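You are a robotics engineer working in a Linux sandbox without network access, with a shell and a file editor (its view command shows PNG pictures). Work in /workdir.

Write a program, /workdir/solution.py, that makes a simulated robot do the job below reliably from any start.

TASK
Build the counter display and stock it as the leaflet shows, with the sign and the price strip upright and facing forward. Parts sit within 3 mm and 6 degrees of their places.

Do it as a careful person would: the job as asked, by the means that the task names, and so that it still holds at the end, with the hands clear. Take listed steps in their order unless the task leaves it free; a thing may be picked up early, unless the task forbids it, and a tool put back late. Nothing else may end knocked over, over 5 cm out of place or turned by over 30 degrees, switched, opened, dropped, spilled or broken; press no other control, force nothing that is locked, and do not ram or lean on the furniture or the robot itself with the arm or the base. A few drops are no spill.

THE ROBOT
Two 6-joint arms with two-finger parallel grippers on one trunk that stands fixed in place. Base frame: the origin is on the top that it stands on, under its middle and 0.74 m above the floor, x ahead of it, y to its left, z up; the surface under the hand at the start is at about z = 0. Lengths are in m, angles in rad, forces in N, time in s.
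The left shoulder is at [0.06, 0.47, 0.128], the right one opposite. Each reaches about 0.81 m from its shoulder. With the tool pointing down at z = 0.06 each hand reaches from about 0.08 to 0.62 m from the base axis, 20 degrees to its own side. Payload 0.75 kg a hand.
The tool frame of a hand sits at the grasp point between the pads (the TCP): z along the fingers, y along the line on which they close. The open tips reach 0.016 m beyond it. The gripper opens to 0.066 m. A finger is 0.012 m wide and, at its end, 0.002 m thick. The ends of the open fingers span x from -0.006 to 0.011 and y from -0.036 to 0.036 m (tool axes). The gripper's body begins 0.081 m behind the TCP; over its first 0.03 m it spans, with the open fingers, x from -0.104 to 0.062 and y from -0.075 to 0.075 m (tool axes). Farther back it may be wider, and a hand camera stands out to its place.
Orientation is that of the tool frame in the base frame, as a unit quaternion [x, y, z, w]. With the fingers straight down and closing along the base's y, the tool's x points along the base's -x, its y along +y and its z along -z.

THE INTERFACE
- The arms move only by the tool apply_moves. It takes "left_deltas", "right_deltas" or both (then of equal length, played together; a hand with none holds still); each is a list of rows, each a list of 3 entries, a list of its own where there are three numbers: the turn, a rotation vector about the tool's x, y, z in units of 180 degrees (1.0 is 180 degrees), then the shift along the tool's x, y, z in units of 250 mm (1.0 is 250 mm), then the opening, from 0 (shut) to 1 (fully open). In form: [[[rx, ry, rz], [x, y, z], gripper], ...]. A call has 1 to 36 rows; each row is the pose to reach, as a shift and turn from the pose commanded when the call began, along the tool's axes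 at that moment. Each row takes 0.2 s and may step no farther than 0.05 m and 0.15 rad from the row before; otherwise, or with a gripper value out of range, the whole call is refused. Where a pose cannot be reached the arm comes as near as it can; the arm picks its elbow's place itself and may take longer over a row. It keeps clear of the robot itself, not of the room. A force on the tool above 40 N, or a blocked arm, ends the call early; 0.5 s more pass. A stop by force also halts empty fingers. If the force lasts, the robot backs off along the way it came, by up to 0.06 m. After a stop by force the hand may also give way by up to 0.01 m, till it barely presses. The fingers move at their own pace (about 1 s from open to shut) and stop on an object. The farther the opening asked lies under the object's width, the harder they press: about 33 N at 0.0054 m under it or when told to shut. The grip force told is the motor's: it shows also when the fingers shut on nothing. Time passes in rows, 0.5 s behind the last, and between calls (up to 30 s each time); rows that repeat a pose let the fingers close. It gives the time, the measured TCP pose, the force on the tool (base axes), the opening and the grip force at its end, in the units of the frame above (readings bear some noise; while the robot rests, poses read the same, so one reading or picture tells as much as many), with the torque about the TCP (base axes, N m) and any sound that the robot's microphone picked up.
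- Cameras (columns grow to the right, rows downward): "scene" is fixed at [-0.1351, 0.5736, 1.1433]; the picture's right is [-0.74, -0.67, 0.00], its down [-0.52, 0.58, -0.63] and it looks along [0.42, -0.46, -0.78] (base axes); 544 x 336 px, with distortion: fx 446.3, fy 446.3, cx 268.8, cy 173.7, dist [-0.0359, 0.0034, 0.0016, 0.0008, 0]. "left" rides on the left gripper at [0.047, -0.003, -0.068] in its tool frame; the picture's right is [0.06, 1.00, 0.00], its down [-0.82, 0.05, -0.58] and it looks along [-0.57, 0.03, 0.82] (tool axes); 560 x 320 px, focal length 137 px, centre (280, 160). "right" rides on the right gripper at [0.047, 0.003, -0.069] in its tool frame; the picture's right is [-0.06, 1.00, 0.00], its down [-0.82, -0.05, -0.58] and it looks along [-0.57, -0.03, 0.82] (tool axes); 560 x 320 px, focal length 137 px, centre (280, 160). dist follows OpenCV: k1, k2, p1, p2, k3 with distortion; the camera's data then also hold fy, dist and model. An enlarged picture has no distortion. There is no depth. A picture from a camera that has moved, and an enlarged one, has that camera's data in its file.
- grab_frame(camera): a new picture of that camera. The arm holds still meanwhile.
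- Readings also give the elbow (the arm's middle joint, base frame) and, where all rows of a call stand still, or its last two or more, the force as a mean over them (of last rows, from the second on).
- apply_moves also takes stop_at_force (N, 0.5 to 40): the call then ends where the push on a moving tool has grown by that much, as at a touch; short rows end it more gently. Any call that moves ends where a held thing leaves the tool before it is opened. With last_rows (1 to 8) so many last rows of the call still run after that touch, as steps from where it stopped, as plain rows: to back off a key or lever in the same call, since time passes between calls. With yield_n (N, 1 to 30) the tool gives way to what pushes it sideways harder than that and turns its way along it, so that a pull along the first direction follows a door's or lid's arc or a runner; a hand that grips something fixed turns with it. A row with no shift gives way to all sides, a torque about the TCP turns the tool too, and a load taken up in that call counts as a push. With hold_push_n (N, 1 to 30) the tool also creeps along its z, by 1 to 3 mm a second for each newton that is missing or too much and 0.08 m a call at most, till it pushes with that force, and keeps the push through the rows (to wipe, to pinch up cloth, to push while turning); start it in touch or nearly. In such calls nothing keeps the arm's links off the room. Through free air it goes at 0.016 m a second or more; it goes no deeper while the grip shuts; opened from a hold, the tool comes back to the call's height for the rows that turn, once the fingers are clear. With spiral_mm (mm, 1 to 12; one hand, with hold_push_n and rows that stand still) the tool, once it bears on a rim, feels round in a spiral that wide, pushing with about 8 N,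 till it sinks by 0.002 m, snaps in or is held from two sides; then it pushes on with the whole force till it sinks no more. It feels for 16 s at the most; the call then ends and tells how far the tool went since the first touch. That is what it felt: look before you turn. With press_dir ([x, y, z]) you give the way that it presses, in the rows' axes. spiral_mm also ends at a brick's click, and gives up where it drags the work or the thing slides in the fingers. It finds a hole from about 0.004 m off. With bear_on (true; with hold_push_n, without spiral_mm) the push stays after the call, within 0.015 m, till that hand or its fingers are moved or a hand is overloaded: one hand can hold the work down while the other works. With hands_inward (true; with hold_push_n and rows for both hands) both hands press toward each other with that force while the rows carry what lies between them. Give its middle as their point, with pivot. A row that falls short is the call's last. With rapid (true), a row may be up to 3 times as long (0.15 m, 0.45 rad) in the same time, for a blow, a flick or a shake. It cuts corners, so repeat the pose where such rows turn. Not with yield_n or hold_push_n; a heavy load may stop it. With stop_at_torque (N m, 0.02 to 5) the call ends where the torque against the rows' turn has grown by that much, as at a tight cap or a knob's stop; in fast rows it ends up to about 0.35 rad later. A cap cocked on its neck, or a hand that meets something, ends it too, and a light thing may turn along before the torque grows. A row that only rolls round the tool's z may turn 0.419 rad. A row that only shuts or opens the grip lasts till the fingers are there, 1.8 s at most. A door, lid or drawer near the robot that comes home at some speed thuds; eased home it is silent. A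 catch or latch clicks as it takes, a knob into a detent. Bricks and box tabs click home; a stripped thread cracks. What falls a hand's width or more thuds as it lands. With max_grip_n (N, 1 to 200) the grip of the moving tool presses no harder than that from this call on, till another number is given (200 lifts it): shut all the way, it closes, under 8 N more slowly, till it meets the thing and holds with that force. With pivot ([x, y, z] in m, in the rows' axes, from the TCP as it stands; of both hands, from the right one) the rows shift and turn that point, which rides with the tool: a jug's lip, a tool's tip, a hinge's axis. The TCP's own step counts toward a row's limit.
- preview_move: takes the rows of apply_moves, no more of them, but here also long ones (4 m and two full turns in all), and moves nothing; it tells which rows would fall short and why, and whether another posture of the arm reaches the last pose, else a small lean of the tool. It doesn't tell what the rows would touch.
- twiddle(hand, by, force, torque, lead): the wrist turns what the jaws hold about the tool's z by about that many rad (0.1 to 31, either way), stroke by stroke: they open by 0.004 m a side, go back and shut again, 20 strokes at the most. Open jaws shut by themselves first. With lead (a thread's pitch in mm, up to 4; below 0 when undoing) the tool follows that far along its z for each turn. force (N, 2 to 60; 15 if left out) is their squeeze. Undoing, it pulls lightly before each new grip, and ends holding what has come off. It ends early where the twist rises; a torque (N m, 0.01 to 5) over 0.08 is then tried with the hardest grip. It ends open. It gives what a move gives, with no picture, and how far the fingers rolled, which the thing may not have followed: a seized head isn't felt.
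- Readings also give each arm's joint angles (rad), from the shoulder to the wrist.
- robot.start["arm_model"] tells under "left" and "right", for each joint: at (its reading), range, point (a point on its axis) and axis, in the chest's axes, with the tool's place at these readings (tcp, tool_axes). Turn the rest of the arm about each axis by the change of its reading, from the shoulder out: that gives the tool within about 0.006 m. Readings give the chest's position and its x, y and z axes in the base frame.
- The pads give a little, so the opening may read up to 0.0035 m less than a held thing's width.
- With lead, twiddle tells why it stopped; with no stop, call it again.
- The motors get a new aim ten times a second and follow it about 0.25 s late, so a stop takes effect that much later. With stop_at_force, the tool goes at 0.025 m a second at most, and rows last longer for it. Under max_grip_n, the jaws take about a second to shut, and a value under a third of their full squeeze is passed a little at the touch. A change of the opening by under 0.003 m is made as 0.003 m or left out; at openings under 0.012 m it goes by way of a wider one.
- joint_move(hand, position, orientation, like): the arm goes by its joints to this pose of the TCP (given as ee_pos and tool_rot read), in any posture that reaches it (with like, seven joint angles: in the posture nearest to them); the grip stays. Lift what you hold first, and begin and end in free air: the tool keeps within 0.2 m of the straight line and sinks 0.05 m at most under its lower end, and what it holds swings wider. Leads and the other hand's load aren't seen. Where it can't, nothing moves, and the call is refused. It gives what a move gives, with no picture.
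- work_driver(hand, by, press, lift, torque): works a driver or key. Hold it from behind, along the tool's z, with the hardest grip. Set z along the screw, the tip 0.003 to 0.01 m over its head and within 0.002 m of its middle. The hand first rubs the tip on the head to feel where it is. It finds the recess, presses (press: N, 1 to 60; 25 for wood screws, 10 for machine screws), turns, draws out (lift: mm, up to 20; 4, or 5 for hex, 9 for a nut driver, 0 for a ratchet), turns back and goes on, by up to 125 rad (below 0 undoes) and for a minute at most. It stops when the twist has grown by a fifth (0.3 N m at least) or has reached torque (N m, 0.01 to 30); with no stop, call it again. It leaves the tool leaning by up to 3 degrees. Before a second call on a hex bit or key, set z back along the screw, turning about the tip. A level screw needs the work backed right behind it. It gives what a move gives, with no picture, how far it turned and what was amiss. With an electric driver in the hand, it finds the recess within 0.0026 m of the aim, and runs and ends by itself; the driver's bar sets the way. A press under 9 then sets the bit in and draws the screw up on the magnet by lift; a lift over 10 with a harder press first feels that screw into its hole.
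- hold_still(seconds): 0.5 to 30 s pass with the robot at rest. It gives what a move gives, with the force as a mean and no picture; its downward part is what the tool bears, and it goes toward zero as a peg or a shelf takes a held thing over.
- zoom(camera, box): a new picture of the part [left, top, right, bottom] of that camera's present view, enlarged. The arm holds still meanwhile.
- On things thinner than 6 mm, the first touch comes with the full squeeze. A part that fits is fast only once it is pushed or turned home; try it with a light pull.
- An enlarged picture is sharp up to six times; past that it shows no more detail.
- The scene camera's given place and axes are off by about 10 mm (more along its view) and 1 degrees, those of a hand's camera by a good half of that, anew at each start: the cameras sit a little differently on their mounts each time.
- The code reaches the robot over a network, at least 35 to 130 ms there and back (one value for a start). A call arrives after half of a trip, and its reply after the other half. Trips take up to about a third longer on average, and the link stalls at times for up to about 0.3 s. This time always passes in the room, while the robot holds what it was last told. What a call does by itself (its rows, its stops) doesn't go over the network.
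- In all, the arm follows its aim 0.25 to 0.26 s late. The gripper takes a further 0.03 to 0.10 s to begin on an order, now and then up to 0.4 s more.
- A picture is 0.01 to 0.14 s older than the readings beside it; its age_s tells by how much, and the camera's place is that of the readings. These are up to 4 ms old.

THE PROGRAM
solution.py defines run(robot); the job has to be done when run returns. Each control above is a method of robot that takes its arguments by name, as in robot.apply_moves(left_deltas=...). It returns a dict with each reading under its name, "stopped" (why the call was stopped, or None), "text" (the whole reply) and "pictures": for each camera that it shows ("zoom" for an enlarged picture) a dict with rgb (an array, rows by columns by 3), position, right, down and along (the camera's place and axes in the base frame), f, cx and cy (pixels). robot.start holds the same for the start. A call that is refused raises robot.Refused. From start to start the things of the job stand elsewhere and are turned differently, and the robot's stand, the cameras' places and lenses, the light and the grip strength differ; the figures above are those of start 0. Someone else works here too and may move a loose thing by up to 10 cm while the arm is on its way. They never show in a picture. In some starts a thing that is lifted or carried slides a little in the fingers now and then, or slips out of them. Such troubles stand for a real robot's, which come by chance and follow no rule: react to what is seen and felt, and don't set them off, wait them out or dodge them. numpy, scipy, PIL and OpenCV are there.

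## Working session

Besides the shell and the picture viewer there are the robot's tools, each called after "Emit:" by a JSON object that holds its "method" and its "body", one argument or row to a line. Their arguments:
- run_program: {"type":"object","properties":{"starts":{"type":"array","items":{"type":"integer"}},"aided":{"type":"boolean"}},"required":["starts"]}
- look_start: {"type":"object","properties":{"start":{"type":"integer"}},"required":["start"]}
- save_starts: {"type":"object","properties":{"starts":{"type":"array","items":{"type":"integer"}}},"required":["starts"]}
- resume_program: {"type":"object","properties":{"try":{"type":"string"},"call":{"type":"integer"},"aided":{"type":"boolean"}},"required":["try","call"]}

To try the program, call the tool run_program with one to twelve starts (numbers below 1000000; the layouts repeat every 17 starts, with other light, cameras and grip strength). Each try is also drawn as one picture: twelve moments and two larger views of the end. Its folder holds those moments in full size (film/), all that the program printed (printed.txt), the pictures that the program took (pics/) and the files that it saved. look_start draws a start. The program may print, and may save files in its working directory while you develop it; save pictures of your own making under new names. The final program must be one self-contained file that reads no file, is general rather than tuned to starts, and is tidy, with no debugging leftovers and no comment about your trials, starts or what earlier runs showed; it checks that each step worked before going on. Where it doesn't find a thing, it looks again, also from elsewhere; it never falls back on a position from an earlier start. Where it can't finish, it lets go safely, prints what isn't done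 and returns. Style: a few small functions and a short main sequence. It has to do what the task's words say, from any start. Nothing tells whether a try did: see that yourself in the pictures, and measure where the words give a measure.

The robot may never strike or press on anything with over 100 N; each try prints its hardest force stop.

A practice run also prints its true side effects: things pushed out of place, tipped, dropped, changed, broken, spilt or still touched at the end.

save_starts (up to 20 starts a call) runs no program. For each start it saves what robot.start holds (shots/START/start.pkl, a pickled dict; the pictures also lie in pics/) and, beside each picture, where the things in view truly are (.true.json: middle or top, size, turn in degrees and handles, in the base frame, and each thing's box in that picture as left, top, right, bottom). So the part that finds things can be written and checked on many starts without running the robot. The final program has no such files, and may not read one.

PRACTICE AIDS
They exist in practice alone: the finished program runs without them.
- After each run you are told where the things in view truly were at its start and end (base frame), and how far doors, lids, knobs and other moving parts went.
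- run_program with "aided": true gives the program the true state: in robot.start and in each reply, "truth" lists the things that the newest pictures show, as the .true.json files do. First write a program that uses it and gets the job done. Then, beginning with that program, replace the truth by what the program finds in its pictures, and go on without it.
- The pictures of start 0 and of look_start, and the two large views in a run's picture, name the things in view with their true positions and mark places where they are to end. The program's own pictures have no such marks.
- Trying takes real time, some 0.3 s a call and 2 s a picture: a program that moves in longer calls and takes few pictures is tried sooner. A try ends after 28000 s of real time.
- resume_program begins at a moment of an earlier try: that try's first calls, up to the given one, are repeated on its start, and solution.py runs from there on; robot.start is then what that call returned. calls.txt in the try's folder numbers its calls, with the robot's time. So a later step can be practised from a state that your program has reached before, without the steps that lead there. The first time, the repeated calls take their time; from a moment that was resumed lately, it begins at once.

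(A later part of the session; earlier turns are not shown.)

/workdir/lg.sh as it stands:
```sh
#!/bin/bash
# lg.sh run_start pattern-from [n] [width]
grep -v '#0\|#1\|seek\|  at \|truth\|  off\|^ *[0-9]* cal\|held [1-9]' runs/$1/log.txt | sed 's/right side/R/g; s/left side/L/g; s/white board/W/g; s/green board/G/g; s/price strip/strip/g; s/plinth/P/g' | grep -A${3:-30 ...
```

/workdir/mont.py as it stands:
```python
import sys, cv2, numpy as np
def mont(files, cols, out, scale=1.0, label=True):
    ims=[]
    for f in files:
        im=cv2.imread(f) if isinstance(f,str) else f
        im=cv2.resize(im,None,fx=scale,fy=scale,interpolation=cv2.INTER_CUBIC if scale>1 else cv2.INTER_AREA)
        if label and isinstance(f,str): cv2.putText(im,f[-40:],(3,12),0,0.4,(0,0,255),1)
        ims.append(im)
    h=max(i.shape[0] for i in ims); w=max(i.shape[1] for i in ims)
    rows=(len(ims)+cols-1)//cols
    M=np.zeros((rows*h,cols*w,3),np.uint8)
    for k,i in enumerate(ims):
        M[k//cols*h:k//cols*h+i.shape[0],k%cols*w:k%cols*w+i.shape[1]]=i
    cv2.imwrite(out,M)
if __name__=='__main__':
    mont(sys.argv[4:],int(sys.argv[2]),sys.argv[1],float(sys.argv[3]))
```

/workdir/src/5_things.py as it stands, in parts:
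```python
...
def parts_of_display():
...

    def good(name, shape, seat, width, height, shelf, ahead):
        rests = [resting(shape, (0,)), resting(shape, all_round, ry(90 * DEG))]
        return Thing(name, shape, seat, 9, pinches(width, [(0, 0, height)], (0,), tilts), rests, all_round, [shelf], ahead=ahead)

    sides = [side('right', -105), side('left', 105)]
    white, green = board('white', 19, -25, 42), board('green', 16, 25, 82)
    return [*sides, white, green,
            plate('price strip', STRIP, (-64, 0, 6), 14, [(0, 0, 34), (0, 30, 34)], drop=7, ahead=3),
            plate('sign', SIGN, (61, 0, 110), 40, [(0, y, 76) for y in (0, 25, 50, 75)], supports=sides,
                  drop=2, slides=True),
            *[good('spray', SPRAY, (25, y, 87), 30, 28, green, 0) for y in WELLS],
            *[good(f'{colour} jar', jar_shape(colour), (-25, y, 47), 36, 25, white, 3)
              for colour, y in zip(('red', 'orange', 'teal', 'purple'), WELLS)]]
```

View /workdir/runs/021_start1/film.png

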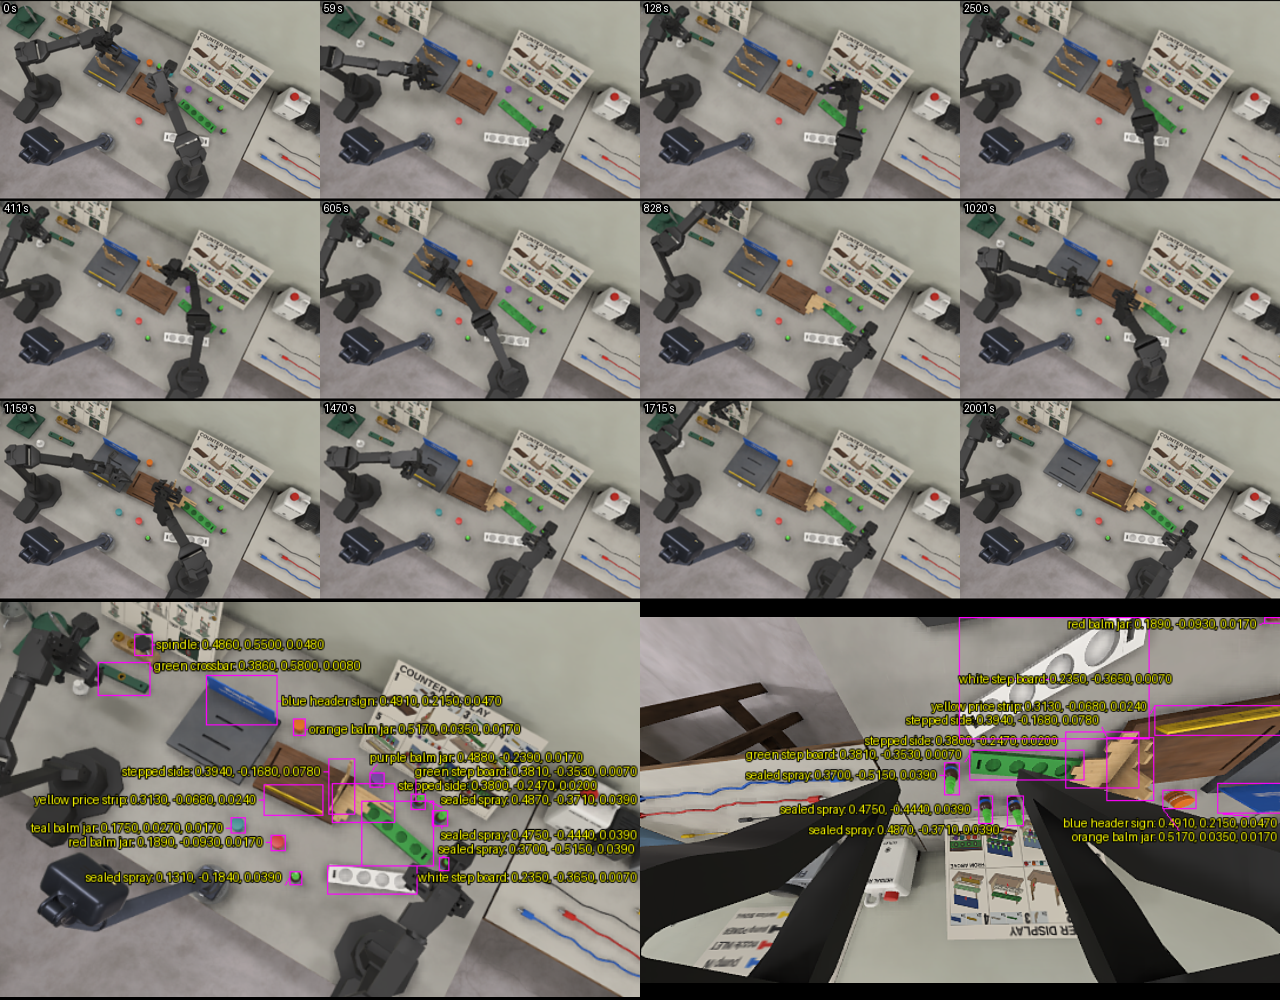

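```bash
cd /workdir; ./lg.sh 021_start1 "== R" 110 200
```

```text
 294 == R right 1.26 direct 1.26 tilt 65 [-3.  0. 50.] None
 319 pick look 0.82 [-3.1 0.4 -0.2 | 0.0 -0.0 -0.3]
 320 pick look 0.85 [2.6 -0.1 -0.2 | 0.0 -0.0 -0.0]
 321 pick look 0.69 [-1.0 0.1 0.0 | -0.0 -0.0 -0.0]
 324 grip 0.0049 [1.5 -0.0 0.1 | -0.0 0.1 0.0]
 325   held 0 [0.0 -0.0 0.0 | 0.0 0.0 -0.0] R 0.02 
 330 stand R [ 0.538 -0.075  0.059] [-36.2 1.0 15.0 | 0.8 46.7 -1.3]
 340 stood [4.0 -0.6 10.4 | -0.5 -1.4 -0.1] 6.1 0.0057
 343   held 0 [6.4 0.0 2.5 | 1.2 -7.6 0.2] R 0.16 
 344 EXP after [-18.7 -0.6 3.9 | 2.1 15.6 -0.2]
 349 stand R [ 0.506 -0.09   0.056] [3.7 1.8 -0.1 | 2.1 -4.4 0.2]
 355 stood [-0.0 -3.7 2.5 | -0.5 -0.6 -0.3] 5.7 0.0057
 359   held 0 [4.3 1.0 -2.9 | 1.3 -4.3 0.3] R 0.50 
 359 EXP after [-20.6 -1.6 -1.3 | 1.8 13.8 0.1]
 361 stand R [ 0.503 -0.073  0.061] [-12.7 1.6 2.7 | 1.8 13.8 0.1]
 367 stood [-0.8 -0.9 -2.3 | -0.3 -0.1 0.1] 7.5 0.0053
 369   held 0 [10.0 1.9 -2.8 | 1.1 -6.0 1.7] R 0.52 
 378   held 0 [-0.1 -0.3 -3.7 | -0.3 -0.3 -0.0] R 0.49 
 381   held 0 [2.4 -0.0 0.6 | -0.1 -0.4 -0.5] R 0.59 
 390   held 0 [-21.5 0.4 -0.8 | 0.3 10.4 0.3] R 0.11  P 0.99 [-0.3 0.3 0.0 | -0.0 -0.0 -0.1]
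 394 Trouble: the R or the display is not where it should be
 444   leaflet [ 0.181 -0.29 ]
 463   held 0 [2.2 0.4 -1.1 | 0.1 0.1 -0.3] R 0.55 
 478   held 0 [-1.7 -0.2 -5.6 | 0.1 0.1 0.8] R 0.15  P 0.97 [-0.2 0.5 0.0 | -0.0 0.0 -0.1]
 484 Trouble: the R or the display is not where it should be
 538   leaflet [ 0.178 -0.285]
 555   held 0 [2.2 -0.2 -1.6 | 0.2 -1.7 0.5] R 0.65 
 566   held 0 [-3.5 0.1 -1.8 | 0.2 3.0 0.4] R 0.22  P 0.74 [0.3 0.2 -0.0 | -0.0 -0.0 0.2]
 569 heights 9.2 15.1 [-6.9 0.1 12.1 | 0.5 3.7 0.7]
 569 slide [-0.     0.003  0.   ]
 575   held 0 [0.5 0.2 0.7 | -0.0 0.5 0.1] R 0.20  P 0.77 [0.3 -0.7 -0.0 | -0.0 -0.0 -0.1]
 578 Trouble: the R or the display is not where it should be
 648   leaflet [ 0.181 -0.286]
 662   held 0 [6.5 -0.1 2.1 | -0.5 -3.7 -0.7] R 0.61 
 675   held 0 [-4.9 -0.1 0.5 | 0.1 1.7 0.1] R 0.17  P 0.92 [0.0 0.3 -0.0 | 0.0 -0.0 0.1]
 685 heights 7.8 25.8 [-12.6 -3.8 16.8 | 0.7 11.5 0.3]
 685 slide [ 0.003  0.    -0.   ]
 693   held 0 [-1.1 0.2 0.4 | -0.0 0.4 0.3] R 0.22  P 0.88 [-0.6 0.2 -0.0 | -0.0 -0.0 -0.1]
 697 heights -0.9 -0.7 [4.0 0.3 -0.8 | 0.2 0.1 0.5]
 704 left 0.06 [0.5 -0.8 -1.8 | -1.1 -0.8 0.8]
 704 Trouble: the R did not stay where it was put
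 811   leaflet [ 0.181 -0.286]
 812 == purple jar right 0.18 direct 0.18 tilt -20 [ 0.  0. 25.] None
 813 == teal jar right 0.29 direct 0.29 tilt -30 [ 0.  0. 25.] None
 821 == orange jar left 1.57 direct 1.57 tilt 40 [ 0.  0. 25.] None
 822 == red jar left 0.16 direct 0.16 tilt -20 [ 0.  0. 25.] None
 826 == spray right 0.4 direct 0.4 tilt -30 [ 0.  0. 28.] None
 827 == spray right 0.33 direct 0.33 tilt -30 [ 0.  0. 28.] None
 828 == spray right 0.33 direct 0.33 tilt -30 [ 0.  0. 28.] None
 828 == spray right 0.16 direct 0.16 tilt -30 [ 0.  0. 28.] None
 828 == R left 1.28 direct inf tilt -15 [ 8.  0. 60.] [0.393 0.025 0.006]
 843 pick look 0.85 [-0.6 0.2 0.1 | 0.0 0.0 -0.2]
 844 pick look 0.91 [0.1 0.0 0.0 | 0.0 0.0 0.1]
 845 pick look 0.83 [-0.3 0.0 -0.0 | 0.0 -0.0 -0.0]
 846 grip 0.0049 [0.6 0.8 2.0 | 0.0 -0.1 -0.1]
 848   held 0 [-0.6 -0.5 -1.5 | -0.0 0.5 0.1] R 0.76 
 854   held 0 [0.0 -0.0 0.2 | -0.0 -0.2 0.2] R 0.63 
 863   held 0 [1.2 0.2 0.8 | 0.1 -0.4 0.2] R 0.70  P 0.52 [0.3 0.7 0.0 | 0.0 -0.0 -0.1]
 863 heights 18.6 18.8 [0.1 2.0 18.7 | 0.5 0.1 0.3]
 867 peck [-0.7 0.6 2.1 | 0.2 0.2 -0.1] [0.8 0.6 -3.2 | -0.0 -0.1 -0.2]
 871   held 0 [-0.3 -0.1 -0.1 | -0.1 0.1 0.1] R 0.66  P 0.38 [0.2 0.2 -0.0 | 0.0 -0.0 0.0]
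 871 heights -0.2 -0.1 [0.0 0.6 -0.1 | -0.2 0.0 0.1]
 878 left 0.79 [0.2 0.6 -0.2 | 0.0 -0.0 0.1]
 878 == R right 0.24 direct 0.24 tilt -35 [ 8.  0. 60.] None
 891 pick look 0.87 [0.3 -0.5 0.1 | 0.0 0.0 0.0]
 893 pick look 0.92 [-0.2 -0.1 0.1 | 0.0 0.0 -0.0]
 895 pick look 0.84 [0.4 0.0 0.0 | -0.0 0.0 0.1]
 899 grip 0.0049 [-2.1 0.3 2.0 | -0.0 0.2 -0.3]
 902   held 0 [-2.8 0.3 -0.4 | 0.3 0.2 -0.3] R 0.68 
 905   held 0 [0.4 -0.0 0.4 | -0.0 -0.3 0.1] R 0.78 
 920   held 0 [-1.2 -0.2 -1.2 | -0.2 0.4 -0.0] R 0.71  P 0.66 [-0.7 -0.2 0.0 | -0.0 -0.0 0.2]
 920 heights 19.8 20.2 [0.1 0.3 20.0 | -0.2 0.3 -0.2]
 922 peck [-1.2 1.9 3.3 | 0.1 0.0 0.4] [-0.0 2.4 -1.5 | 0.4 -0.2 0.2]
 925 peck [-1.1 1.8 3.4 | 0.4 0.1 0.2] [-0.0 1.4 -1.5 | 0.6 -0.1 0.3]
 929 peck [0.3 1.0 3.5 | 0.1 -0.1 -0.1] [-0.3 1.4 -1.3 | 0.3 -0.3 0.2]
 931   held 0 [-0.8 -0.0 0.0 | -0.0 0.7 0.0] R 0.67  P 0.62 [-0.1 -0.1 0.0 | -0.0 -0.0 0.0]
 931 heights 13.5 13.9 [1.8 1.4 13.7 | 0.3 0.3 0.2]
 935 peck [-1.0 -0.7 1.6 | -0.1 0.1 0.1] [-0.4 0.3 -2.1 | -0.0 -0.0 -0.0]
 940   held 0 [-1.2 -1.1 0.3 | -1.4 0.6 0.1] R 0.73  P 0.66 [1.1 1.1 0.0 | 0.0 -0.0 0.5]
 940 heights 11.7 12.9 [2.4 0.6 12.3 | -1.1 -0.7 0.5]
 945 peck [-1.6 0.2 1.0 | 0.0 0.3 0.1] [0.0 1.2 -0.5 | 0.2 -0.1 0.3]
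 948 peck [0.9 0.1 3.4 | 0.0 -0.0 -0.3] [0.5 -0.4 -1.1 | 0.0 -0.3 -0.1]
 952 peck [0.1 -0.4 3.6 | 0.3 -0.2 -0.3] [-0.3 -0.9 -1.9 | 0.2 -0.3 -0.1]
 956   held 0 [-0.3 0.6 0.1 | 1.2 0.4 -0.1] R 0.70  P 0.72 [0.7 -0.3 0.0 | -0.0 -0.0 0.1]
 956 heights 12.2 12.4 [1.4 0.5 12.3 | 1.4 -0.0 -0.3]
 959 peck [-0.5 -0.8 3.1 | -0.1 0.1 0.1] [-0.7 0.5 -1.0 | 0.1 -0.2 0.3]
 963 peck [0.8 0.8 3.4 | 0.3 -0.2 0.3] [0.9 0.4 -0.2 | 0.4 -0.4 0.2]
 966 peck [0.3 0.4 4.3 | 0.3 0.0 -0.1] [1.1 2.0 0.1 | 0.4 -0.3 0.2]
 969   held 0 [-0.7 0.1 0.3 | -0.0 0.7 0.1] R 0.68  P 0.71 [0.0 0.1 0.0 | -0.0 -0.0 0.0]
 969 heights 13.6 14.0 [3.0 2.3 13.8 | 0.4 0.2 0.3]
 973 peck [-0.5 -1.2 3.5 | -0.1 -0.1 -0.2] [0.7 -0.8 -1.6 | -0.0 -0.2 -0.2]
 977 peck [1.0 -0.1 4.7 | 0.2 -0.2 -0.2] [0.9 -0.1 -2.3 | 0.3 -0.3 -0.2]
 982   held 0 [0.2 -0.7 0.3 | -1.3 -0.5 -0.0] R 0.72  P 0.70 [0.0 0.5 0.0 | 0.0 -0.0 0.0]
 982 heights 10.6 13.5 [5.4 0.3 12.0 | -0.9 -1.8 0.4]
 986 peck [0.3 2.1 4.0 | 0.1 -0.1 -0.1] [1.1 1.5 -1.1 | 0.4 -0.4 0.1]
 989 peck [-0.9 0.5 3.4 | 0.1 0.1 0.3] [-0.6 1.5 -1.3 | 0.4 -0.2 0.1]
 992 peck [1.0 1.1 3.6 | -0.1 -0.1 0.0] [0.6 -0.2 -1.5 | -0.0 -0.3 0.1]
 996   held 0 [-0.8 0.6 0.5 | 1.2 0.6 -0.1] R 0.68  P 0.68 [0.1 -0.4 0.0 | -0.0 -0.0 0.0]
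 996 heights 13.1 13.6 [2.2 1.1 13.4 | 1.2 0.2 -0.1]
 999 peck [-1.8 1.4 2.4 | 0.1 0.2 -0.0] [-0.7 2.5 -1.1 | 0.3 -0.2 0.1]
1002 peck [2.8 0.3 3.8 | -0.1 -0.0 -0.1] [2.1 0.8 -1.1 | 0.3 -0.4 -0.2]
1006 peck [0.3 3.1 4.8 | 0.2 0.1 0.0] [-0.4 2.8 -1.2 | 0.4 -0.2 0.2]
1011   held 0 [-0.7 0.2 0.2 | 0.2 0.7 -0.0] R 0.68  P 0.71 [-0.2 0.2 0.0 | -0.0 -0.0 -0.0]
1011 heights 13.5 14.0 [1.9 3.0 13.8 | 0.6 0.3 0.2]
1014 peck [-1.0 -1.4 3.0 | 0.4 -0.0 -0.3] [-0.8 0.5 -2.4 | 0.5 -0.1 0.2]
1020   held 0 [-0.3 -0.9 -0.0 | -1.2 0.2 0.2] R 0.70  P 0.75 [1.3 1.4 0.0 | 0.0 -0.0 0.4]
1020 heights 10.8 12.3 [1.8 0.1 11.5 | -0.9 -1.0 0.7]
1024 peck [2.5 1.4 3.6 | 0.2 -0.0 0.0] [2.7 0.2 -0.3 | 0.4 -0.4 0.3]
1027 peck [0.5 -0.1 5.0 | 0.1 -0.3 -0.2] [-0.3 1.5 -0.2 | 0.6 -0.4 0.1]
1031 peck [1.1 0.9 4.5 | 0.2 -0.3 -0.1] [0.2 1.0 0.2 | 0.6 -0.2 0.1]
1034   held 0 [-0.9 0.7 0.3 | 1.3 0.9 -0.0] R 0.72  P 0.74 [1.0 -0.0 0.0 | -0.0 -0.0 0.3]
```

```bash
cd /workdir; ./lg.sh 021_start57 "== R" 70 200
```

```text
 284 == R left 2.35 direct inf tilt -15 [ 8.  0. 60.] [0.339 0.053 0.006]
 293 pick look 0.88 [-1.1 0.5 -0.1 | 0.0 -0.0 -0.1]
 294 pick look 0.95 [0.3 -0.0 0.0 | 0.0 -0.0 0.0]
 295 pick look 0.89 [0.1 -0.1 0.0 | 0.0 0.0 0.0]
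 295 grip 0.0048 [-0.9 -0.1 1.8 | 0.2 0.1 0.3]
 297   held 0 [-0.4 -0.5 -0.3 | -0.3 0.4 0.7] R 0.82 
 301   held 0 [0.6 -0.2 0.4 | -0.1 -0.3 0.1] R 0.77 
 312   held 0 [-0.0 0.7 0.1 | 0.7 0.1 0.5] R 0.74  P 0.86 [-0.5 -0.5 0.0 | -0.0 -0.0 -0.1]
 312 heights 19.5 19.6 [-1.0 1.0 19.5 | 0.9 0.1 0.5]
 314 peck [-0.8 -0.4 3.7 | 0.0 0.2 -0.0] [0.2 -0.1 -4.4 | -0.1 -0.0 0.2]
 316   held 0 [-0.5 0.3 0.7 | 0.2 -0.2 -0.1] R 0.71  P 0.88 [-0.3 0.4 -0.0 | -0.0 -0.0 -0.0]
 316 heights 0.7 1.1 [-0.8 -0.3 0.9 | -0.1 -0.3 -0.1]
 321 left 0.8 [-0.6 -0.2 0.8 | 0.0 -0.3 -0.2]
 321 == R right 1.32 direct 1.32 tilt -35 [14.  0. 36.] None
 352 Trouble: there is no clear way for the right arm
 421   leaflet [ 0.176 -0.328]
 421 == purple jar right 0.16 direct 0.16 tilt -20 [ 0.  0. 25.] None
 422 == teal jar right 0.29 direct 0.29 tilt -30 [ 0.  0. 25.] None
 423 == orange jar right 0.35 direct 0.35 tilt -30 [ 0.  0. 25.] None
 424 == red jar left 0.3 direct 0.3 tilt -30 [ 0.  0. 25.] None
 425 == spray right 0.33 direct 0.33 tilt -30 [ 0.  0. 28.] None
 426 == spray right 0.33 direct 0.33 tilt -30 [ 0.  0. 28.] None
 427 == spray right 0.33 direct 0.33 tilt -30 [ 0.  0. 28.] None
 429 == spray left 0.21 direct 0.21 tilt -30 [ 0.  0. 28.] None
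 429 Trouble: neither arm can take the R to its place
 517   leaflet [ 0.18  -0.328]
 517 == purple jar right 0.16 direct 0.16 tilt -20 [ 0.  0. 25.] None
 519 == teal jar right 0.29 direct 0.29 tilt -30 [ 0.  0. 25.] None
 521 == orange jar right 0.35 direct 0.35 tilt -30 [ 0.  0. 25.] None
 523 == red jar left 0.3 direct 0.3 tilt -30 [ 0.  0. 25.] None
 525 == spray right 0.33 direct 0.33 tilt -30 [ 0.  0. 28.] None
 526 == spray right 0.33 direct 0.33 tilt -30 [ 0.  0. 28.] None
 527 == spray right 0.33 direct 0.33 tilt -30 [ 0.  0. 28.] None
 527 == spray left 0.21 direct 0.21 tilt -30 [ 0.  0. 28.] None
 528 Trouble: neither arm can take the R to its place
 630   leaflet [ 0.176 -0.328]
 631 == purple jar right 0.16 direct 0.16 tilt -20 [ 0.  0. 25.] None
 632 == teal jar right 0.29 direct 0.29 tilt -30 [ 0.  0. 25.] None
 633 == orange jar right 0.36 direct 0.36 tilt -30 [ 0.  0. 25.] None
 635 == red jar left 0.31 direct 0.31 tilt -30 [ 0.  0. 25.] None
 637 == spray right 0.33 direct 0.33 tilt -30 [ 0.  0. 28.] None
 639 == spray right 0.33 direct 0.33 tilt -30 [ 0.  0. 28.] None
 640 == spray right 0.33 direct 0.33 tilt -30 [ 0.  0. 28.] None
 641 == spray left 0.21 direct 0.21 tilt -30 [ 0.  0. 28.] None
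 641 Trouble: neither arm can take the R to its place
 742   leaflet [ 0.176 -0.328]
 743 == purple jar right 0.16 direct 0.16 tilt -20 [ 0.  0. 25.] None
 744 == teal jar right 0.29 direct 0.29 tilt -30 [ 0.  0. 25.] None
 745 == orange jar right 0.36 direct 0.36 tilt -30 [ 0.  0. 25.] None
 745 == red jar left 0.29 direct 0.29 tilt -30 [ 0.  0. 25.] None
 746 == spray right 0.33 direct 0.33 tilt -30 [ 0.  0. 28.] None
 747 == spray right 0.33 direct 0.33 tilt -30 [ 0.  0. 28.] None
 747 == spray right 0.33 direct 0.33 tilt -30 [ 0.  0. 28.] None
 748 == spray left 0.21 direct 0.21 tilt -30 [ 0.  0. 28.] None
 748 Trouble: neither arm can take the R to its place
 869   leaflet [ 0.172 -0.327]
 870 == purple jar right 0.16 direct 0.16 tilt -20 [ 0.  0. 25.] None
 870 == teal jar right 0.29 direct 0.29 tilt -30 [ 0.  0. 25.] None
 871 == orange jar right 0.35 direct 0.35 tilt -30 [ 0.  0. 25.] None
 872 == red jar left 0.28 direct 0.28 tilt -30 [ 0.  0. 25.] None
 872 == spray right 0.33 direct 0.33 tilt -30 [ 0.  0. 28.] None
 873 == spray right 0.33 direct 0.33 tilt -30 [ 0.  0. 28.] None
 874 == spray right 0.33 direct 0.33 tilt -30 [ 0.  0. 28.] None
 874 == spray left 0.21 direct 0.21 tilt -30 [ 0.  0. 28.] None
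 874 Trouble: neither arm can take the R to its place
 981   leaflet [ 0.177 -0.331]
 982 == purple jar right 0.16 direct 0.16 tilt -20 [ 0.  0. 25.] None
 983 == teal jar right 0.29 direct 0.29 tilt -30 [ 0.  0. 25.] None
 983 == orange jar right 0.36 direct 0.36 tilt -30 [ 0.  0. 25.] None
 984 == red jar left 0.29 direct 0.29 tilt -30 [ 0.  0. 25.] None
 985 == spray right 0.33 direct 0.33 tilt -30 [ 0.  0. 28.] None
```

```bash
cd /workdir; grep -n -A42 "== right side" runs/021_start1/log.txt | head -75 | cut -c1-150; cat show.py
```

```text
115: 294 == right side right 1.26 direct 1.26 tilt 65 [-3.  0. 50.] None
116- 319 pick look 0.82 [-3.1 0.4 -0.2 | 0.0 -0.0 -0.3]
117- 319       #011pick
118- 320 pick look 0.85 [2.6 -0.1 -0.2 | 0.0 -0.0 -0.0]
119- 320       #012pick
120- 321 pick look 0.69 [-1.0 0.1 0.0 | -0.0 -0.0 -0.0]
121- 321       #013pick
122- 324 grip 0.0049 [1.5 -0.0 0.1 | -0.0 0.1 0.0]
123- 325   held 0 [0.0 -0.0 0.0 | 0.0 0.0 -0.0] right side 0.02 
124- 325   held 1 [-5.9 0.0 -0.1 | 0.0 7.0 -0.0] right side 0.04 
125- 325   held 2 [7.4 0.8 -0.2 | 0.2 -8.7 -0.2] right side 0.09 
126- 325   held 3 [-12.7 -0.0 0.8 | -0.0 15.0 -0.0] right side 0.11 
127- 325   held 4 [12.4 0.4 2.8 | -0.1 -14.9 -0.3] right side 0.06 
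128- 326   held 5 [-25.1 -0.0 4.1 | 1.0 26.8 -1.1] right side 0.44 
129- 326   held 6 [23.1 0.2 5.1 | -0.1 -26.6 -0.1] right side 0.04 
130- 326   held 7 [2.7 0.4 -9.2 | -0.1 -2.9 -0.4] right side 0.05 
131- 326   held 8 [-9.2 0.1 -0.1 | -0.0 -1.5 -0.1] right side 0.12 
132- 326   held 9 [15.6 0.2 1.7 | -0.0 -3.3 -0.2] right side 0.04 
133- 326   held 10 [-24.0 -0.0 -0.2 | -0.0 0.0 0.0] right side 0.24 
134- 326   held 11 [24.5 0.6 0.2 | 0.1 -0.4 -0.3] right side 0.03 
135- 326       #014fit
136- 330 stand right side [ 0.538 -0.075  0.059] [-36.2 1.0 15.0 | 0.8 46.7 -1.3]
137- 340 stood [4.0 -0.6 10.4 | -0.5 -1.4 -0.1] 6.1 0.0057
138- 343   held 0 [6.4 0.0 2.5 | 1.2 -7.6 0.2] right side 0.16 
139- 343   held 1 [-10.0 0.8 -0.3 | 1.9 3.6 0.8] right side 0.24 
140- 343   held 2 [8.4 -0.1 3.3 | 1.1 -9.3 0.2] right side 0.16 
141- 343   held 3 [-16.4 0.4 3.3 | 2.1 15.6 -0.2] right side 0.29 
142- 344   held 4 [12.9 -0.5 6.1 | 0.7 -14.0 0.2] right side 0.25 
143- 344   held 5 [-18.2 0.1 3.0 | 2.0 17.9 -0.3] right side 0.26 
144- 344   held 6 [25.4 0.3 1.4 | 0.5 -23.5 -1.1] right side 0.09 
145- 344   held 7 [6.6 0.4 -9.0 | 1.2 -8.0 0.4] right side 0.21 
146- 344   held 8 [-10.6 0.5 4.4 | 1.3 -1.5 0.4] right side 0.18 
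147- 344   held 9 [19.5 -0.8 -1.5 | 1.1 -9.4 0.1] right side 0.27 
148- 344   held 10 [-23.4 0.2 6.8 | 0.7 0.7 -0.2] right side 0.21 
149- 344   held 11 [24.6 -1.1 -3.9 | 1.2 -7.6 0.0] right side 0.22 
150- 344       #015fit
151- 344 EXP after [-18.7 -0.6 3.9 | 2.1 15.6 -0.2]
152- 349 stand right side [ 0.506 -0.09   0.056] [3.7 1.8 -0.1 | 2.1 -4.4 0.2]
153- 355 stood [-0.0 -3.7 2.5 | -0.5 -0.6 -0.3] 5.7 0.0057
154- 359   held 0 [4.3 1.0 -2.9 | 1.3 -4.3 0.3] right side 0.50 
155- 359   held 1 [-2.3 1.0 -2.6 | 1.5 1.1 0.3] right side 0.52 
156- 359   held 2 [7.1 0.9 -0.8 | 1.0 -9.6 0.3] right side 0.24 
157- 359   held 3 [-15.0 0.8 -2.7 | 1.8 13.8 0.1] right side 0.64 
--
519: 828 == right side left 1.28 direct inf tilt -15 [ 8.  0. 60.] [0.393 0.025 0.006]
520- 843 pick look 0.85 [-0.6 0.2 0.1 | 0.0 0.0 -0.2]
521- 843       #034pick
522- 844 pick look 0.91 [0.1 0.0 0.0 | 0.0 0.0 0.1]
523- 844       #035pick
524- 845 pick look 0.83 [-0.3 0.0 -0.0 | 0.0 -0.0 -0.0]
525- 845       #036pick
526- 846 grip 0.0049 [0.6 0.8 2.0 | 0.0 -0.1 -0.1]
527- 848   held 0 [-0.6 -0.5 -1.5 | -0.0 0.5 0.1] right side 0.76 
528- 848       #037fit
529- 854   held 0 [0.0 -0.0 0.2 | -0.0 -0.2 0.2] right side 0.63 
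530- 854       #038fit
531- 863   held 0 [1.2 0.2 0.8 | 0.1 -0.4 0.2] right side 0.70  plinth 0.52 [0.3 0.7 0.0 | 0.0 -0.0 -0.1]
532- 863       #039fit
533- 863 heights 18.6 18.8 [0.1 2.0 18.7 | 0.5 0.1 0.3]
534- 867 peck [-0.7 0.6 2.1 | 0.2 0.2 -0.1] [0.8 0.6 -3.2 | -0.0 -0.1 -0.2]
535- 871   held 0 [-0.3 -0.1 -0.1 | -0.1 0.1 0.1] right side 0.66  plinth 0.38 [0.2 0.2 -0.0 | 0.0 -0.0 0.0]
536- 871       #040fit
537- 871 heights -0.2 -0.1 [0.0 0.6 -0.1 | -0.2 0.0 0.1]
538- 878 left 0.79 [0.2 0.6 -0.2 | 0.0 -0.0 0.1]
539- 878       #041fit
540: 878 == right side right 0.24 direct 0.24 tilt -35 [ 8.  0. 60.] None
541- 891 pick look 0.87 [0.3 -0.5 0.1 | 0.0 0.0 0.0]
542- 891       #042pick
543- 893 pick look 0.92 [-0.2 -0.1 0.1 | 0.0 0.0 -0.0]
544- 893       #043pick
545- 895 pick look 0.84 [0.4 0.0 0.0 | -0.0 0.0 0.1]
546- 895       #044pick
547- 899 grip 0.0049 [-2.1 0.3 2.0 | -0.0 0.2 -0.3]
548- 902   held 0 [-2.8 0.3 -0.4 | 0.3 0.2 -0.3] right side 0.68 
549- 902       #045fit
"""python3 - run pattern... < show.py : draws the saved fits into tmp/show.jpg"""
import sys
exec(open('off.py').read())
ims=[]
for pat in sys.argv[2:]:
    st,pat=pat.split(':') if ':' in pat else ('',pat)
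    pat,sel=pat.split('.') if '.' in pat else (pat,None)
    path=sorted(glob.glob('runs/%s%s/%s*.pkl'%(sys.argv[1],st,pat)))[0]
    c,views,sought=load(path)
    for k,v in enumerate(views):
        if sel and str(k) not in sel: continue
        im=dev_draw(c,v,sought or c.bodies()); cv2.putText(im,'%s:%s.%d'%(st,pat,k),(5,30),0,1,(255,0,255),2); ims.append(im)
cols=2 if len(ims)<7 else 3
while len(ims)%cols: ims.append(ims[0]*0)
im=np.vstack([np.hstack(ims[k:k+cols]) for k in range(0,len(ims),cols)])
sc=min(1,1600/im.shape[1],1400/im.shape[0])
cv2.imwrite('tmp/show.jpg',cv2.resize(im,None,fx=sc,fy=sc,interpolation=cv2.INTER_AREA))
```

```bash
cd /workdir; python3 - 021_start1 013 014 015 016 017 018 < show.py; cat off.py
```

```text
"""offline helpers: exec(open('off.py').read())"""
import glob,json,time
from mont import mont
exec(open('solution.py').read())
class Stub:
    def __init__(s): s.plinth=Body(None,PLINTH); s.things=parts_of_display()
    bodies=Cell.bodies
def load(path):
    d=pickle.load(open(glob.glob(path)[0],'rb')); c=Stub(); all_=[c.plinth,*c.things]
    for b,T in zip(all_,d['poses']): b.put(T)
    cams={}; views=[]
    for v in d['views']:
        views.append(View(dict(rgb=cv2.imdecode(v['png'],1),f=v['f'],cx=v['c'][0],cy=v['c'][1]),cams.setdefault(v['cam'],Body(v['T'])),v['white'],v['balls']))
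    return c,views,[all_[k] for k in d['sought']]
def rectify(v,F,ur,vr,res,grid=0.005):
    us=np.arange(ur[0],ur[1],res); vs=np.arange(vr[1],vr[0],-res)
    X=apply(F,np.stack(np.broadcast_arrays(us[None,:],0,vs[:,None]),-1)); uv=(v.project(X)[0]-0.5).astype(np.float32)
    im=cv2.remap(v.rgb,uv[...,0],uv[...,1],cv2.INTER_CUBIC)[...,::-1].copy(); g=im.copy()
    for u in np.arange(np.ceil(ur[0]/grid)*grid,ur[1],grid):
        x=int(round((u-ur[0])/res)); cv2.line(g,(x,0),(x,len(vs)),(255,0,0),1); cv2.putText(im,'%d'%round(u*1000),(x+2,12),0,0.4,(0,0,255),1)
    for w in np.arange(np.ceil(vr[0]/grid)*grid,vr[1],grid):
        y=int(round((vr[1]-w)/res)); cv2.line(g,(0,y),(len(us),y),(255,0,0),1); cv2.putText(im,'%d'%round(w*1000),(2,y-2),0,0.4,(0,0,255),1)
    return cv2.addWeighted(im,0.75,g,0.25,0)
def load_survey(path):
    d=pickle.load(open(glob.glob(path)[0],'rb')); c,views,_=load(path)
    for t in c.things: t.put(None)
    c.truth=d['truth']; c.bases=d['base']
    P=[t for t in c.truth if t['name']=='display plinth'][0]
    c.W=c.plinth.T @ inv(pose((*P['centre'][:2], 0), rz((P['yaw'] + 90) * DEG)))
    return c,views
def load_job(path, fixtures_from=None):
    """a Builder in the state of a saved fit (no robot)"""
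    run=path.split('/')[1]; n=int(run.split('start')[1])
    class R: pass
    r=R(); r.start=pickle.load(open('shots/%d/start.pkl'%(n%17),'rb')); job=Builder(r); job.unseen=False
    s=pickle.load(open('runs/%s/000survey.pkl'%run,'rb')); d=pickle.load(open(glob.glob(path)[0],'rb'))
    for a,e in zip(job.arms,s['errors']): a.set_errors(e)
    for b,T in zip([job.plinth,*job.things],d['poses']): b.put(T); b.found=T is not None
    for t,done in zip(job.things,d['done']): t.done=done
    shapes={'leaflet':LEAFLET,'next':NEIGHBOURS,'leaflet end':LEAFLET,'far leaflet':LEAFLET,'pole':POLE,'left':ARM_BASE,'right':ARM_BASE,'rack':RACK}
    job.fixtures={k:Body(T,shapes[k]) for k,T in d['fixtures'].items()}
    return job
```

View /workdir/tmp/show.jpg

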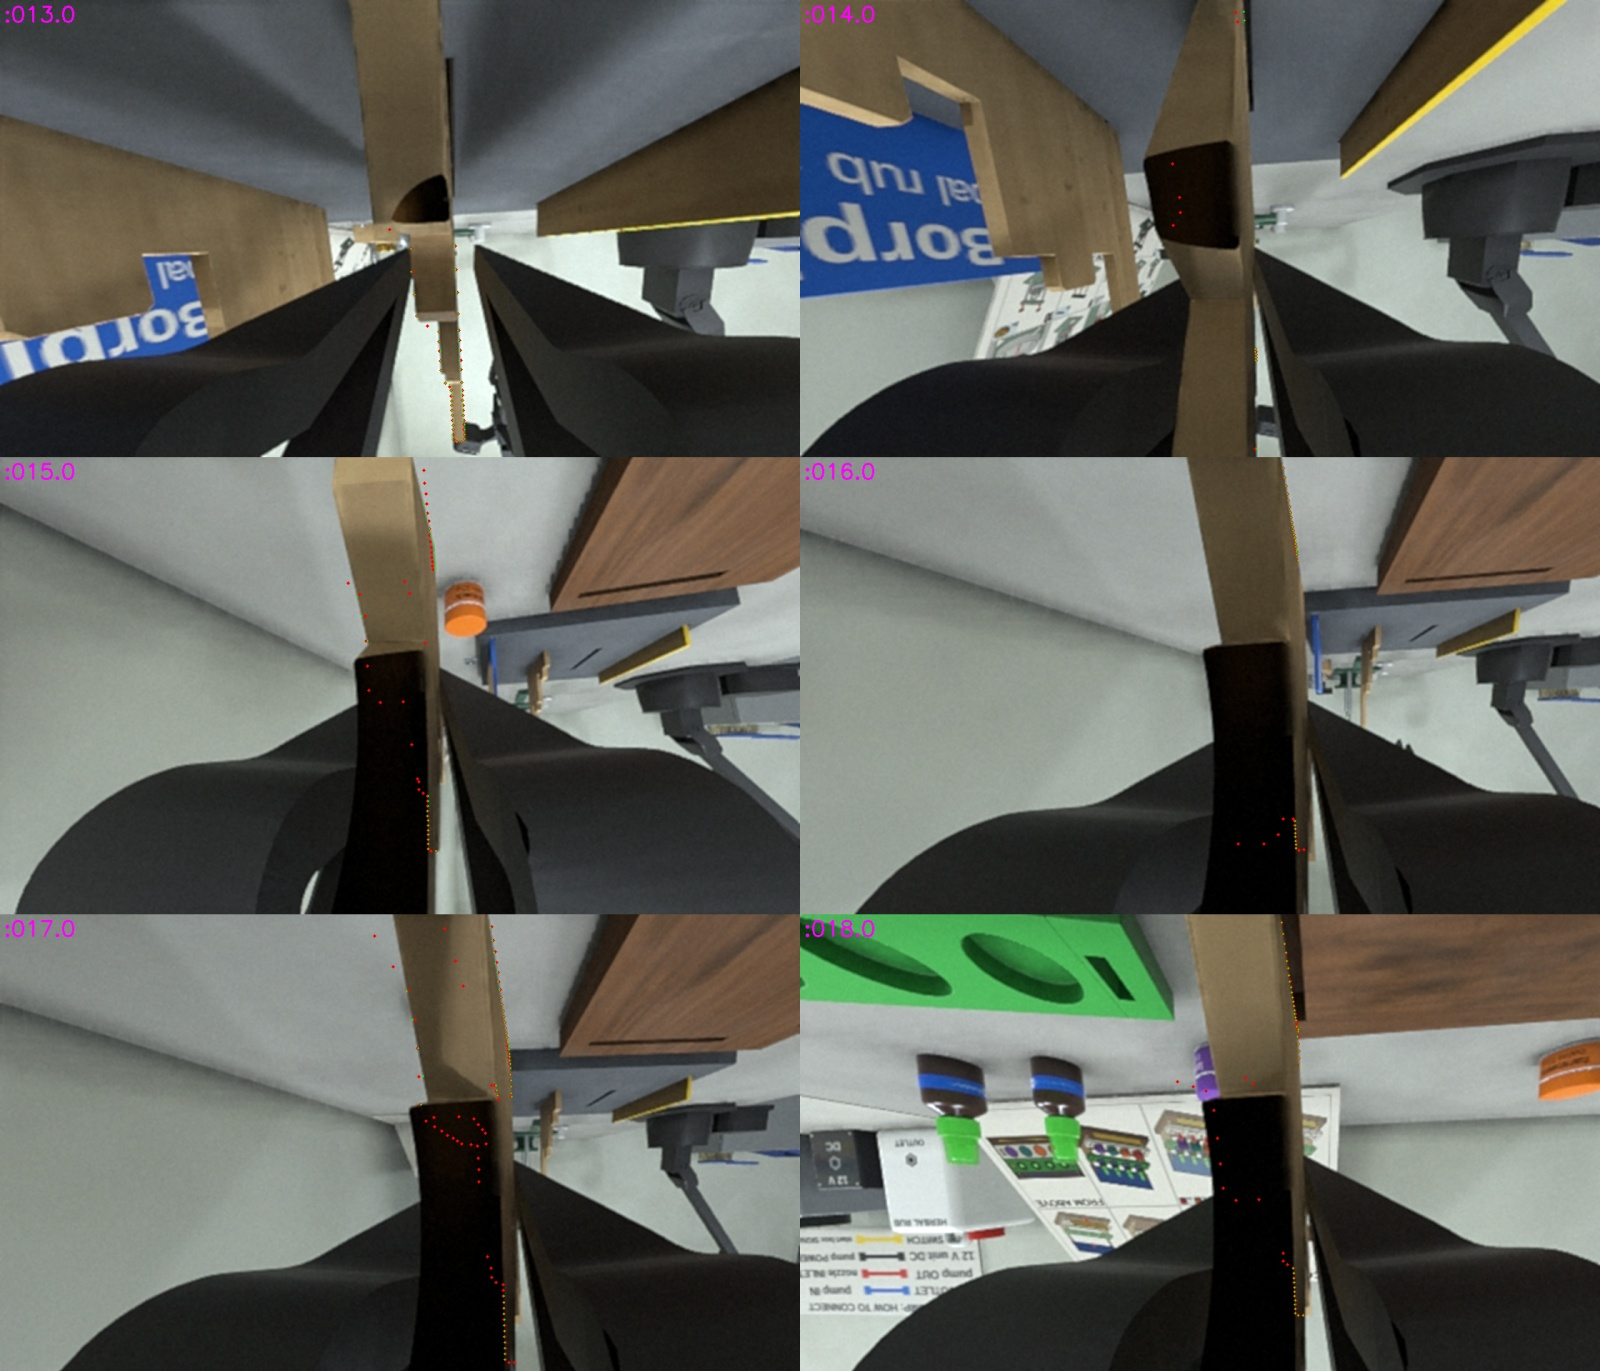

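```bash
cd /workdir; for d in runs/019_* runs/020_* runs/021_*; do n=${d##*start}; echo "$d L$((n%17)) $(grep -E '== (right side|left side|price strip|sign)' $d/log.txt | head -6 | sed 's/right side/R/; s/left side/L/; s/price strip/strip/; s/direct [0-9.inf]* //; s/None//; s/^ *[0-9]* == //; s/  */ /g' | tr '\n' '|' | cut -c1-230)"; done
```

```text
runs/019_start10 L10 R left 2.04 tilt -15 [ 8. 0. 60.] [0.327 0.093 0.007]|R right 0.98 tilt -40 [14. 0. 36.] |L left 0.0 tilt 0 [ 8. 0. 60.] |strip left 1.59 tilt 0 [ 0. 0. 34.] |sign left 0.28 tilt -40 [ 0. 0. 76.] |
runs/019_start12 L12 R left 2.72 tilt -15 [ 8. 0. 60.] [0.341 0.1 0.006]|R right 1.59 tilt -40 [14. 0. 36.] |L left 0.0 tilt 0 [ 8. 0. 60.] |strip left 0.98 tilt 0 [ 0. 0. 34.] |sign left 0.28 tilt -40 [ 0. 0. 76.] |
runs/019_start14 L14 R left 0.7 tilt -50 [ 8. 0. 60.] |L left 0.0 tilt 0 [ 8. 0. 60.] |strip left 1.5 tilt 0 [ 0. 0. 34.] |sign left 0.28 tilt -40 [ 0. 0. 76.] |
runs/019_start15 L15 R left 1.99 tilt -15 [ 8. 0. 60.] [0.315 0.085 0.006]|R right 0.92 tilt -40 [14. 0. 36.] |L left 0.0 tilt 0 [ 8. 0. 60.] |strip left 1.01 tilt 0 [ 0. 0. 34.] |sign left 0.28 tilt -40 [ 0. 0. 76.] |
runs/019_start16 L16 R left 0.11 tilt -20 [ 8. 0. 60.] |L left 0.0 tilt 0 [ 8. 0. 60.] |strip left 1.37 tilt 0 [ 0. 0. 34.] |sign left 0.07 tilt -20 [ 0. 0. 76.] |
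runs/019_start2 L2 R left 0.71 tilt -30 [ 8. 0. 60.] |R left 0.74 tilt -30 [ 8. 0. 60.] |L left 0.0 tilt 0 [ 8. 0. 60.] |strip left 1.62 tilt 0 [ 0. 0. 34.] |sign left 0.16 tilt -30 [ 0. 0. 76.] |
runs/019_start3 L3 R left 0.04 tilt -15 [ 8. 0. 60.] |L left 0.0 tilt 0 [ 8. 0. 60.] |strip left 1.46 tilt -20 [ 0. 0. 34.] |sign left 0.02 tilt -10 [ 0. 0. 76.] |
runs/019_start4 L4 R right 1.36 tilt 65 [-3. 0. 50.] |L left 0.04 tilt -15 [ 8. 0. 60.] |strip left 1.62 tilt -20 [ 0. 0. 34.] |
runs/019_start5 L5 R left 0.92 tilt -35 [14. 0. 36.] |L left 0.0 tilt 0 [ 8. 0. 60.] |strip left 0.89 tilt 0 [ 0. 0. 34.] |sign left 0.16 tilt -30 [ 0. 0. 76.] |
runs/019_start8 L8 R left 0.11 tilt -20 [ 8. 0. 60.] |L left 0.0 tilt 0 [ 8. 0. 60.] |strip left 1.52 tilt -10 [ 0. 0. 34.] |sign left 0.07 tilt -20 [ 0. 0. 76.] |
runs/020_start1 L1 R right 1.25 tilt 65 [-3. 0. 50.] |L left 0.04 tilt -15 [ 8. 0. 60.] |strip left 1.1 tilt -20 [ 0. 0. 34.] |sign left 0.77 tilt -50 [ 0. 25. 76.] |
runs/020_start17 L0 R right 1.37 tilt 60 [-3. 0. 50.] |L left 0.04 tilt -15 [ 8. 0. 60.] |strip left 1.5 tilt -20 [ 0. 0. 34.] |sign left 0.69 tilt -50 [ 0. 25. 76.] |
runs/020_start20 L3 R left 0.04 tilt -15 [ 8. 0. 60.] |L left 0.0 tilt 0 [ 8. 0. 60.] |strip left 1.59 tilt -10 [ 0. 0. 34.] |sign left 0.02 tilt -10 [ 0. 0. 76.] |
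runs/020_start23 L6 
runs/020_start24 L7 R left 0.61 tilt -50 [ 8. 0. 60.] |L left 0.0 tilt 0 [ 8. 0. 60.] |strip left 1.72 tilt 0 [ 0. 0. 34.] |sign left 0.28 tilt -40 [ 0. 0. 76.] |
runs/020_start26 L9 
runs/020_start28 L11 R left 0.12 tilt -25 [ 8. 0. 60.] |L left 0.0 tilt 0 [ 8. 0. 60.] |strip left 1.01 tilt 0 [ 0. 0. 34.] |sign left 0.07 tilt -20 [ 0. 0. 76.] |
runs/020_start30 L13 R left 1.98 tilt -15 [ 8. 0. 60.] [0.326 0.094 0.008]|R right 0.92 tilt -40 [14. 0. 36.] |L left 0.0 tilt 0 [ 8. 0. 60.] |strip left 1.57 tilt 0 [ 0. 0. 34.] |sign left 0.28 tilt -40 [ 0. 0. 76.] |
runs/020_start37 L3 R left 0.04 tilt -15 [ 8. 0. 60.] |L left 0.0 tilt 0 [ 8. 0. 60.] |strip left 1.3 tilt -10 [ 0. 0. 34.] |sign left 0.02 tilt -10 [ 0. 0. 76.] |
runs/020_start4 L4 R right 1.37 tilt 65 [-3. 0. 50.] |L left 0.04 tilt -15 [ 8. 0. 60.] |strip left 1.23 tilt -20 [ 0. 0. 34.] |sign left 0.65 tilt -50 [ 0. 25. 76.] |
runs/020_start43 L9 R left 2.36 tilt -15 [ 8. 0. 60.] [0.361 0.084 0.006]|R right 1.31 tilt 55 [ 8. 0. 60.] |L left 0.0 tilt 0 [ 8. 0. 60.] |strip left 1.42 tilt -10 [ 0. 0. 34.] |sign left 0.52 tilt -40 [ 0. 25. 76.] |
runs/020_start44 L10 R left 2.05 tilt -15 [ 8. 0. 60.] [0.323 0.089 0.006]|R right 1.0 tilt -40 [14. 0. 36.] |L left 0.0 tilt 0 [ 8. 0. 60.] |strip left 1.02 tilt 0 [ 0. 0. 34.] |sign left 0.28 tilt -40 [ 0. 0. 76.] |
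runs/021_start1 L1 R right 1.26 tilt 65 [-3. 0. 50.] |R left 1.28 tilt -15 [ 8. 0. 60.] [0.393 0.025 0.006]|R right 0.24 tilt -35 [ 8. 0. 60.] |strip left 1.65 tilt -20 [ 0. 0. 34.] |
runs/021_start17 L0 R right 1.36 tilt 60 [-3. 0. 50.] |L left 0.04 tilt -15 [ 8. 0. 60.] |strip left 1.18 tilt -20 [ 0. 0. 34.] |sign left 0.69 tilt -50 [ 0. 25. 76.] |
runs/021_start23 L6 R left 2.43 tilt -15 [ 8. 0. 60.] [0.32 0.056 0.006]|R right 1.25 tilt -35 [14. 0. 36.] |L left 0.0 tilt 0 [ 8. 0. 60.] |strip left 0.97 tilt 0 [ 0. 0. 34.] |sign left 0.28 tilt -40 [ 0. 0. 76.] |
runs/021_start26 L9 R left 2.44 tilt -15 [ 8. 0. 60.] [0.368 0.068 0.006]|R right 1.37 tilt 50 [14. 0. 36.] |L left 0.0 tilt 0 [ 8. 0. 60.] |strip left 1.64 tilt -10 [ 0. 0. 34.] |sign left 0.48 tilt -40 [ 0. 0. 76.] |sign right 0.28 tilt -40 [ 0. 0.
runs/021_start35 L1 R right 1.23 tilt 65 [-3. 0. 50.] |R right 1.25 tilt 65 [-3. 0. 50.] |L left 0.04 tilt -15 [ 8. 0. 60.] |strip left 1.86 tilt -20 [ 0. 0. 34.] |sign left 0.78 tilt -50 [ 0. 25. 76.] |
runs/021_start37 L3 R left 0.04 tilt -15 [ 8. 0. 60.] |L left 0.0 tilt 0 [ 8. 0. 60.] |strip left 1.75 tilt -10 [ 0. 0. 34.] |sign left 0.02 tilt -10 [ 0. 0. 76.] |
runs/021_start51 L0 R right 1.39 tilt 60 [-3. 0. 50.] |L left 0.04 tilt -15 [ 8. 0. 60.] |strip left 1.23 tilt -20 [ 0. 0. 34.] |sign left 0.71 tilt -50 [ 0. 25. 76.] |
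runs/021_start57 L6 R left 2.35 tilt -15 [ 8. 0. 60.] [0.339 0.053 0.006]|R right 1.32 tilt -35 [14. 0. 36.] |strip left 1.51 tilt 0 [ 0. 0. 34.] |
runs/021_start60 L9 R left 2.47 tilt -15 [ 8. 0. 60.] [0.363 0.077 0.006]|R right 1.47 tilt 50 [14. 0. 36.] |L left 0.0 tilt 0 [ 8. 0. 60.] |strip left 1.67 tilt 0 [ 0. 0. 34.] |sign left 0.5 tilt -40 [ 0. 0. 76.] |sign right 0.28 tilt -40 [ 0. 0. 76
runs/021_start66 L15 R left 2.18 tilt -15 [ 8. 0. 60.] [0.319 0.081 0.006]|R right 1.14 tilt -40 [14. 0. 36.] |L left 0.0 tilt 0 [ 8. 0. 60.] |strip left 1.05 tilt 0 [ 0. 0. 34.] |sign left 0.28 tilt -40 [ 0. 0. 76.] |
```

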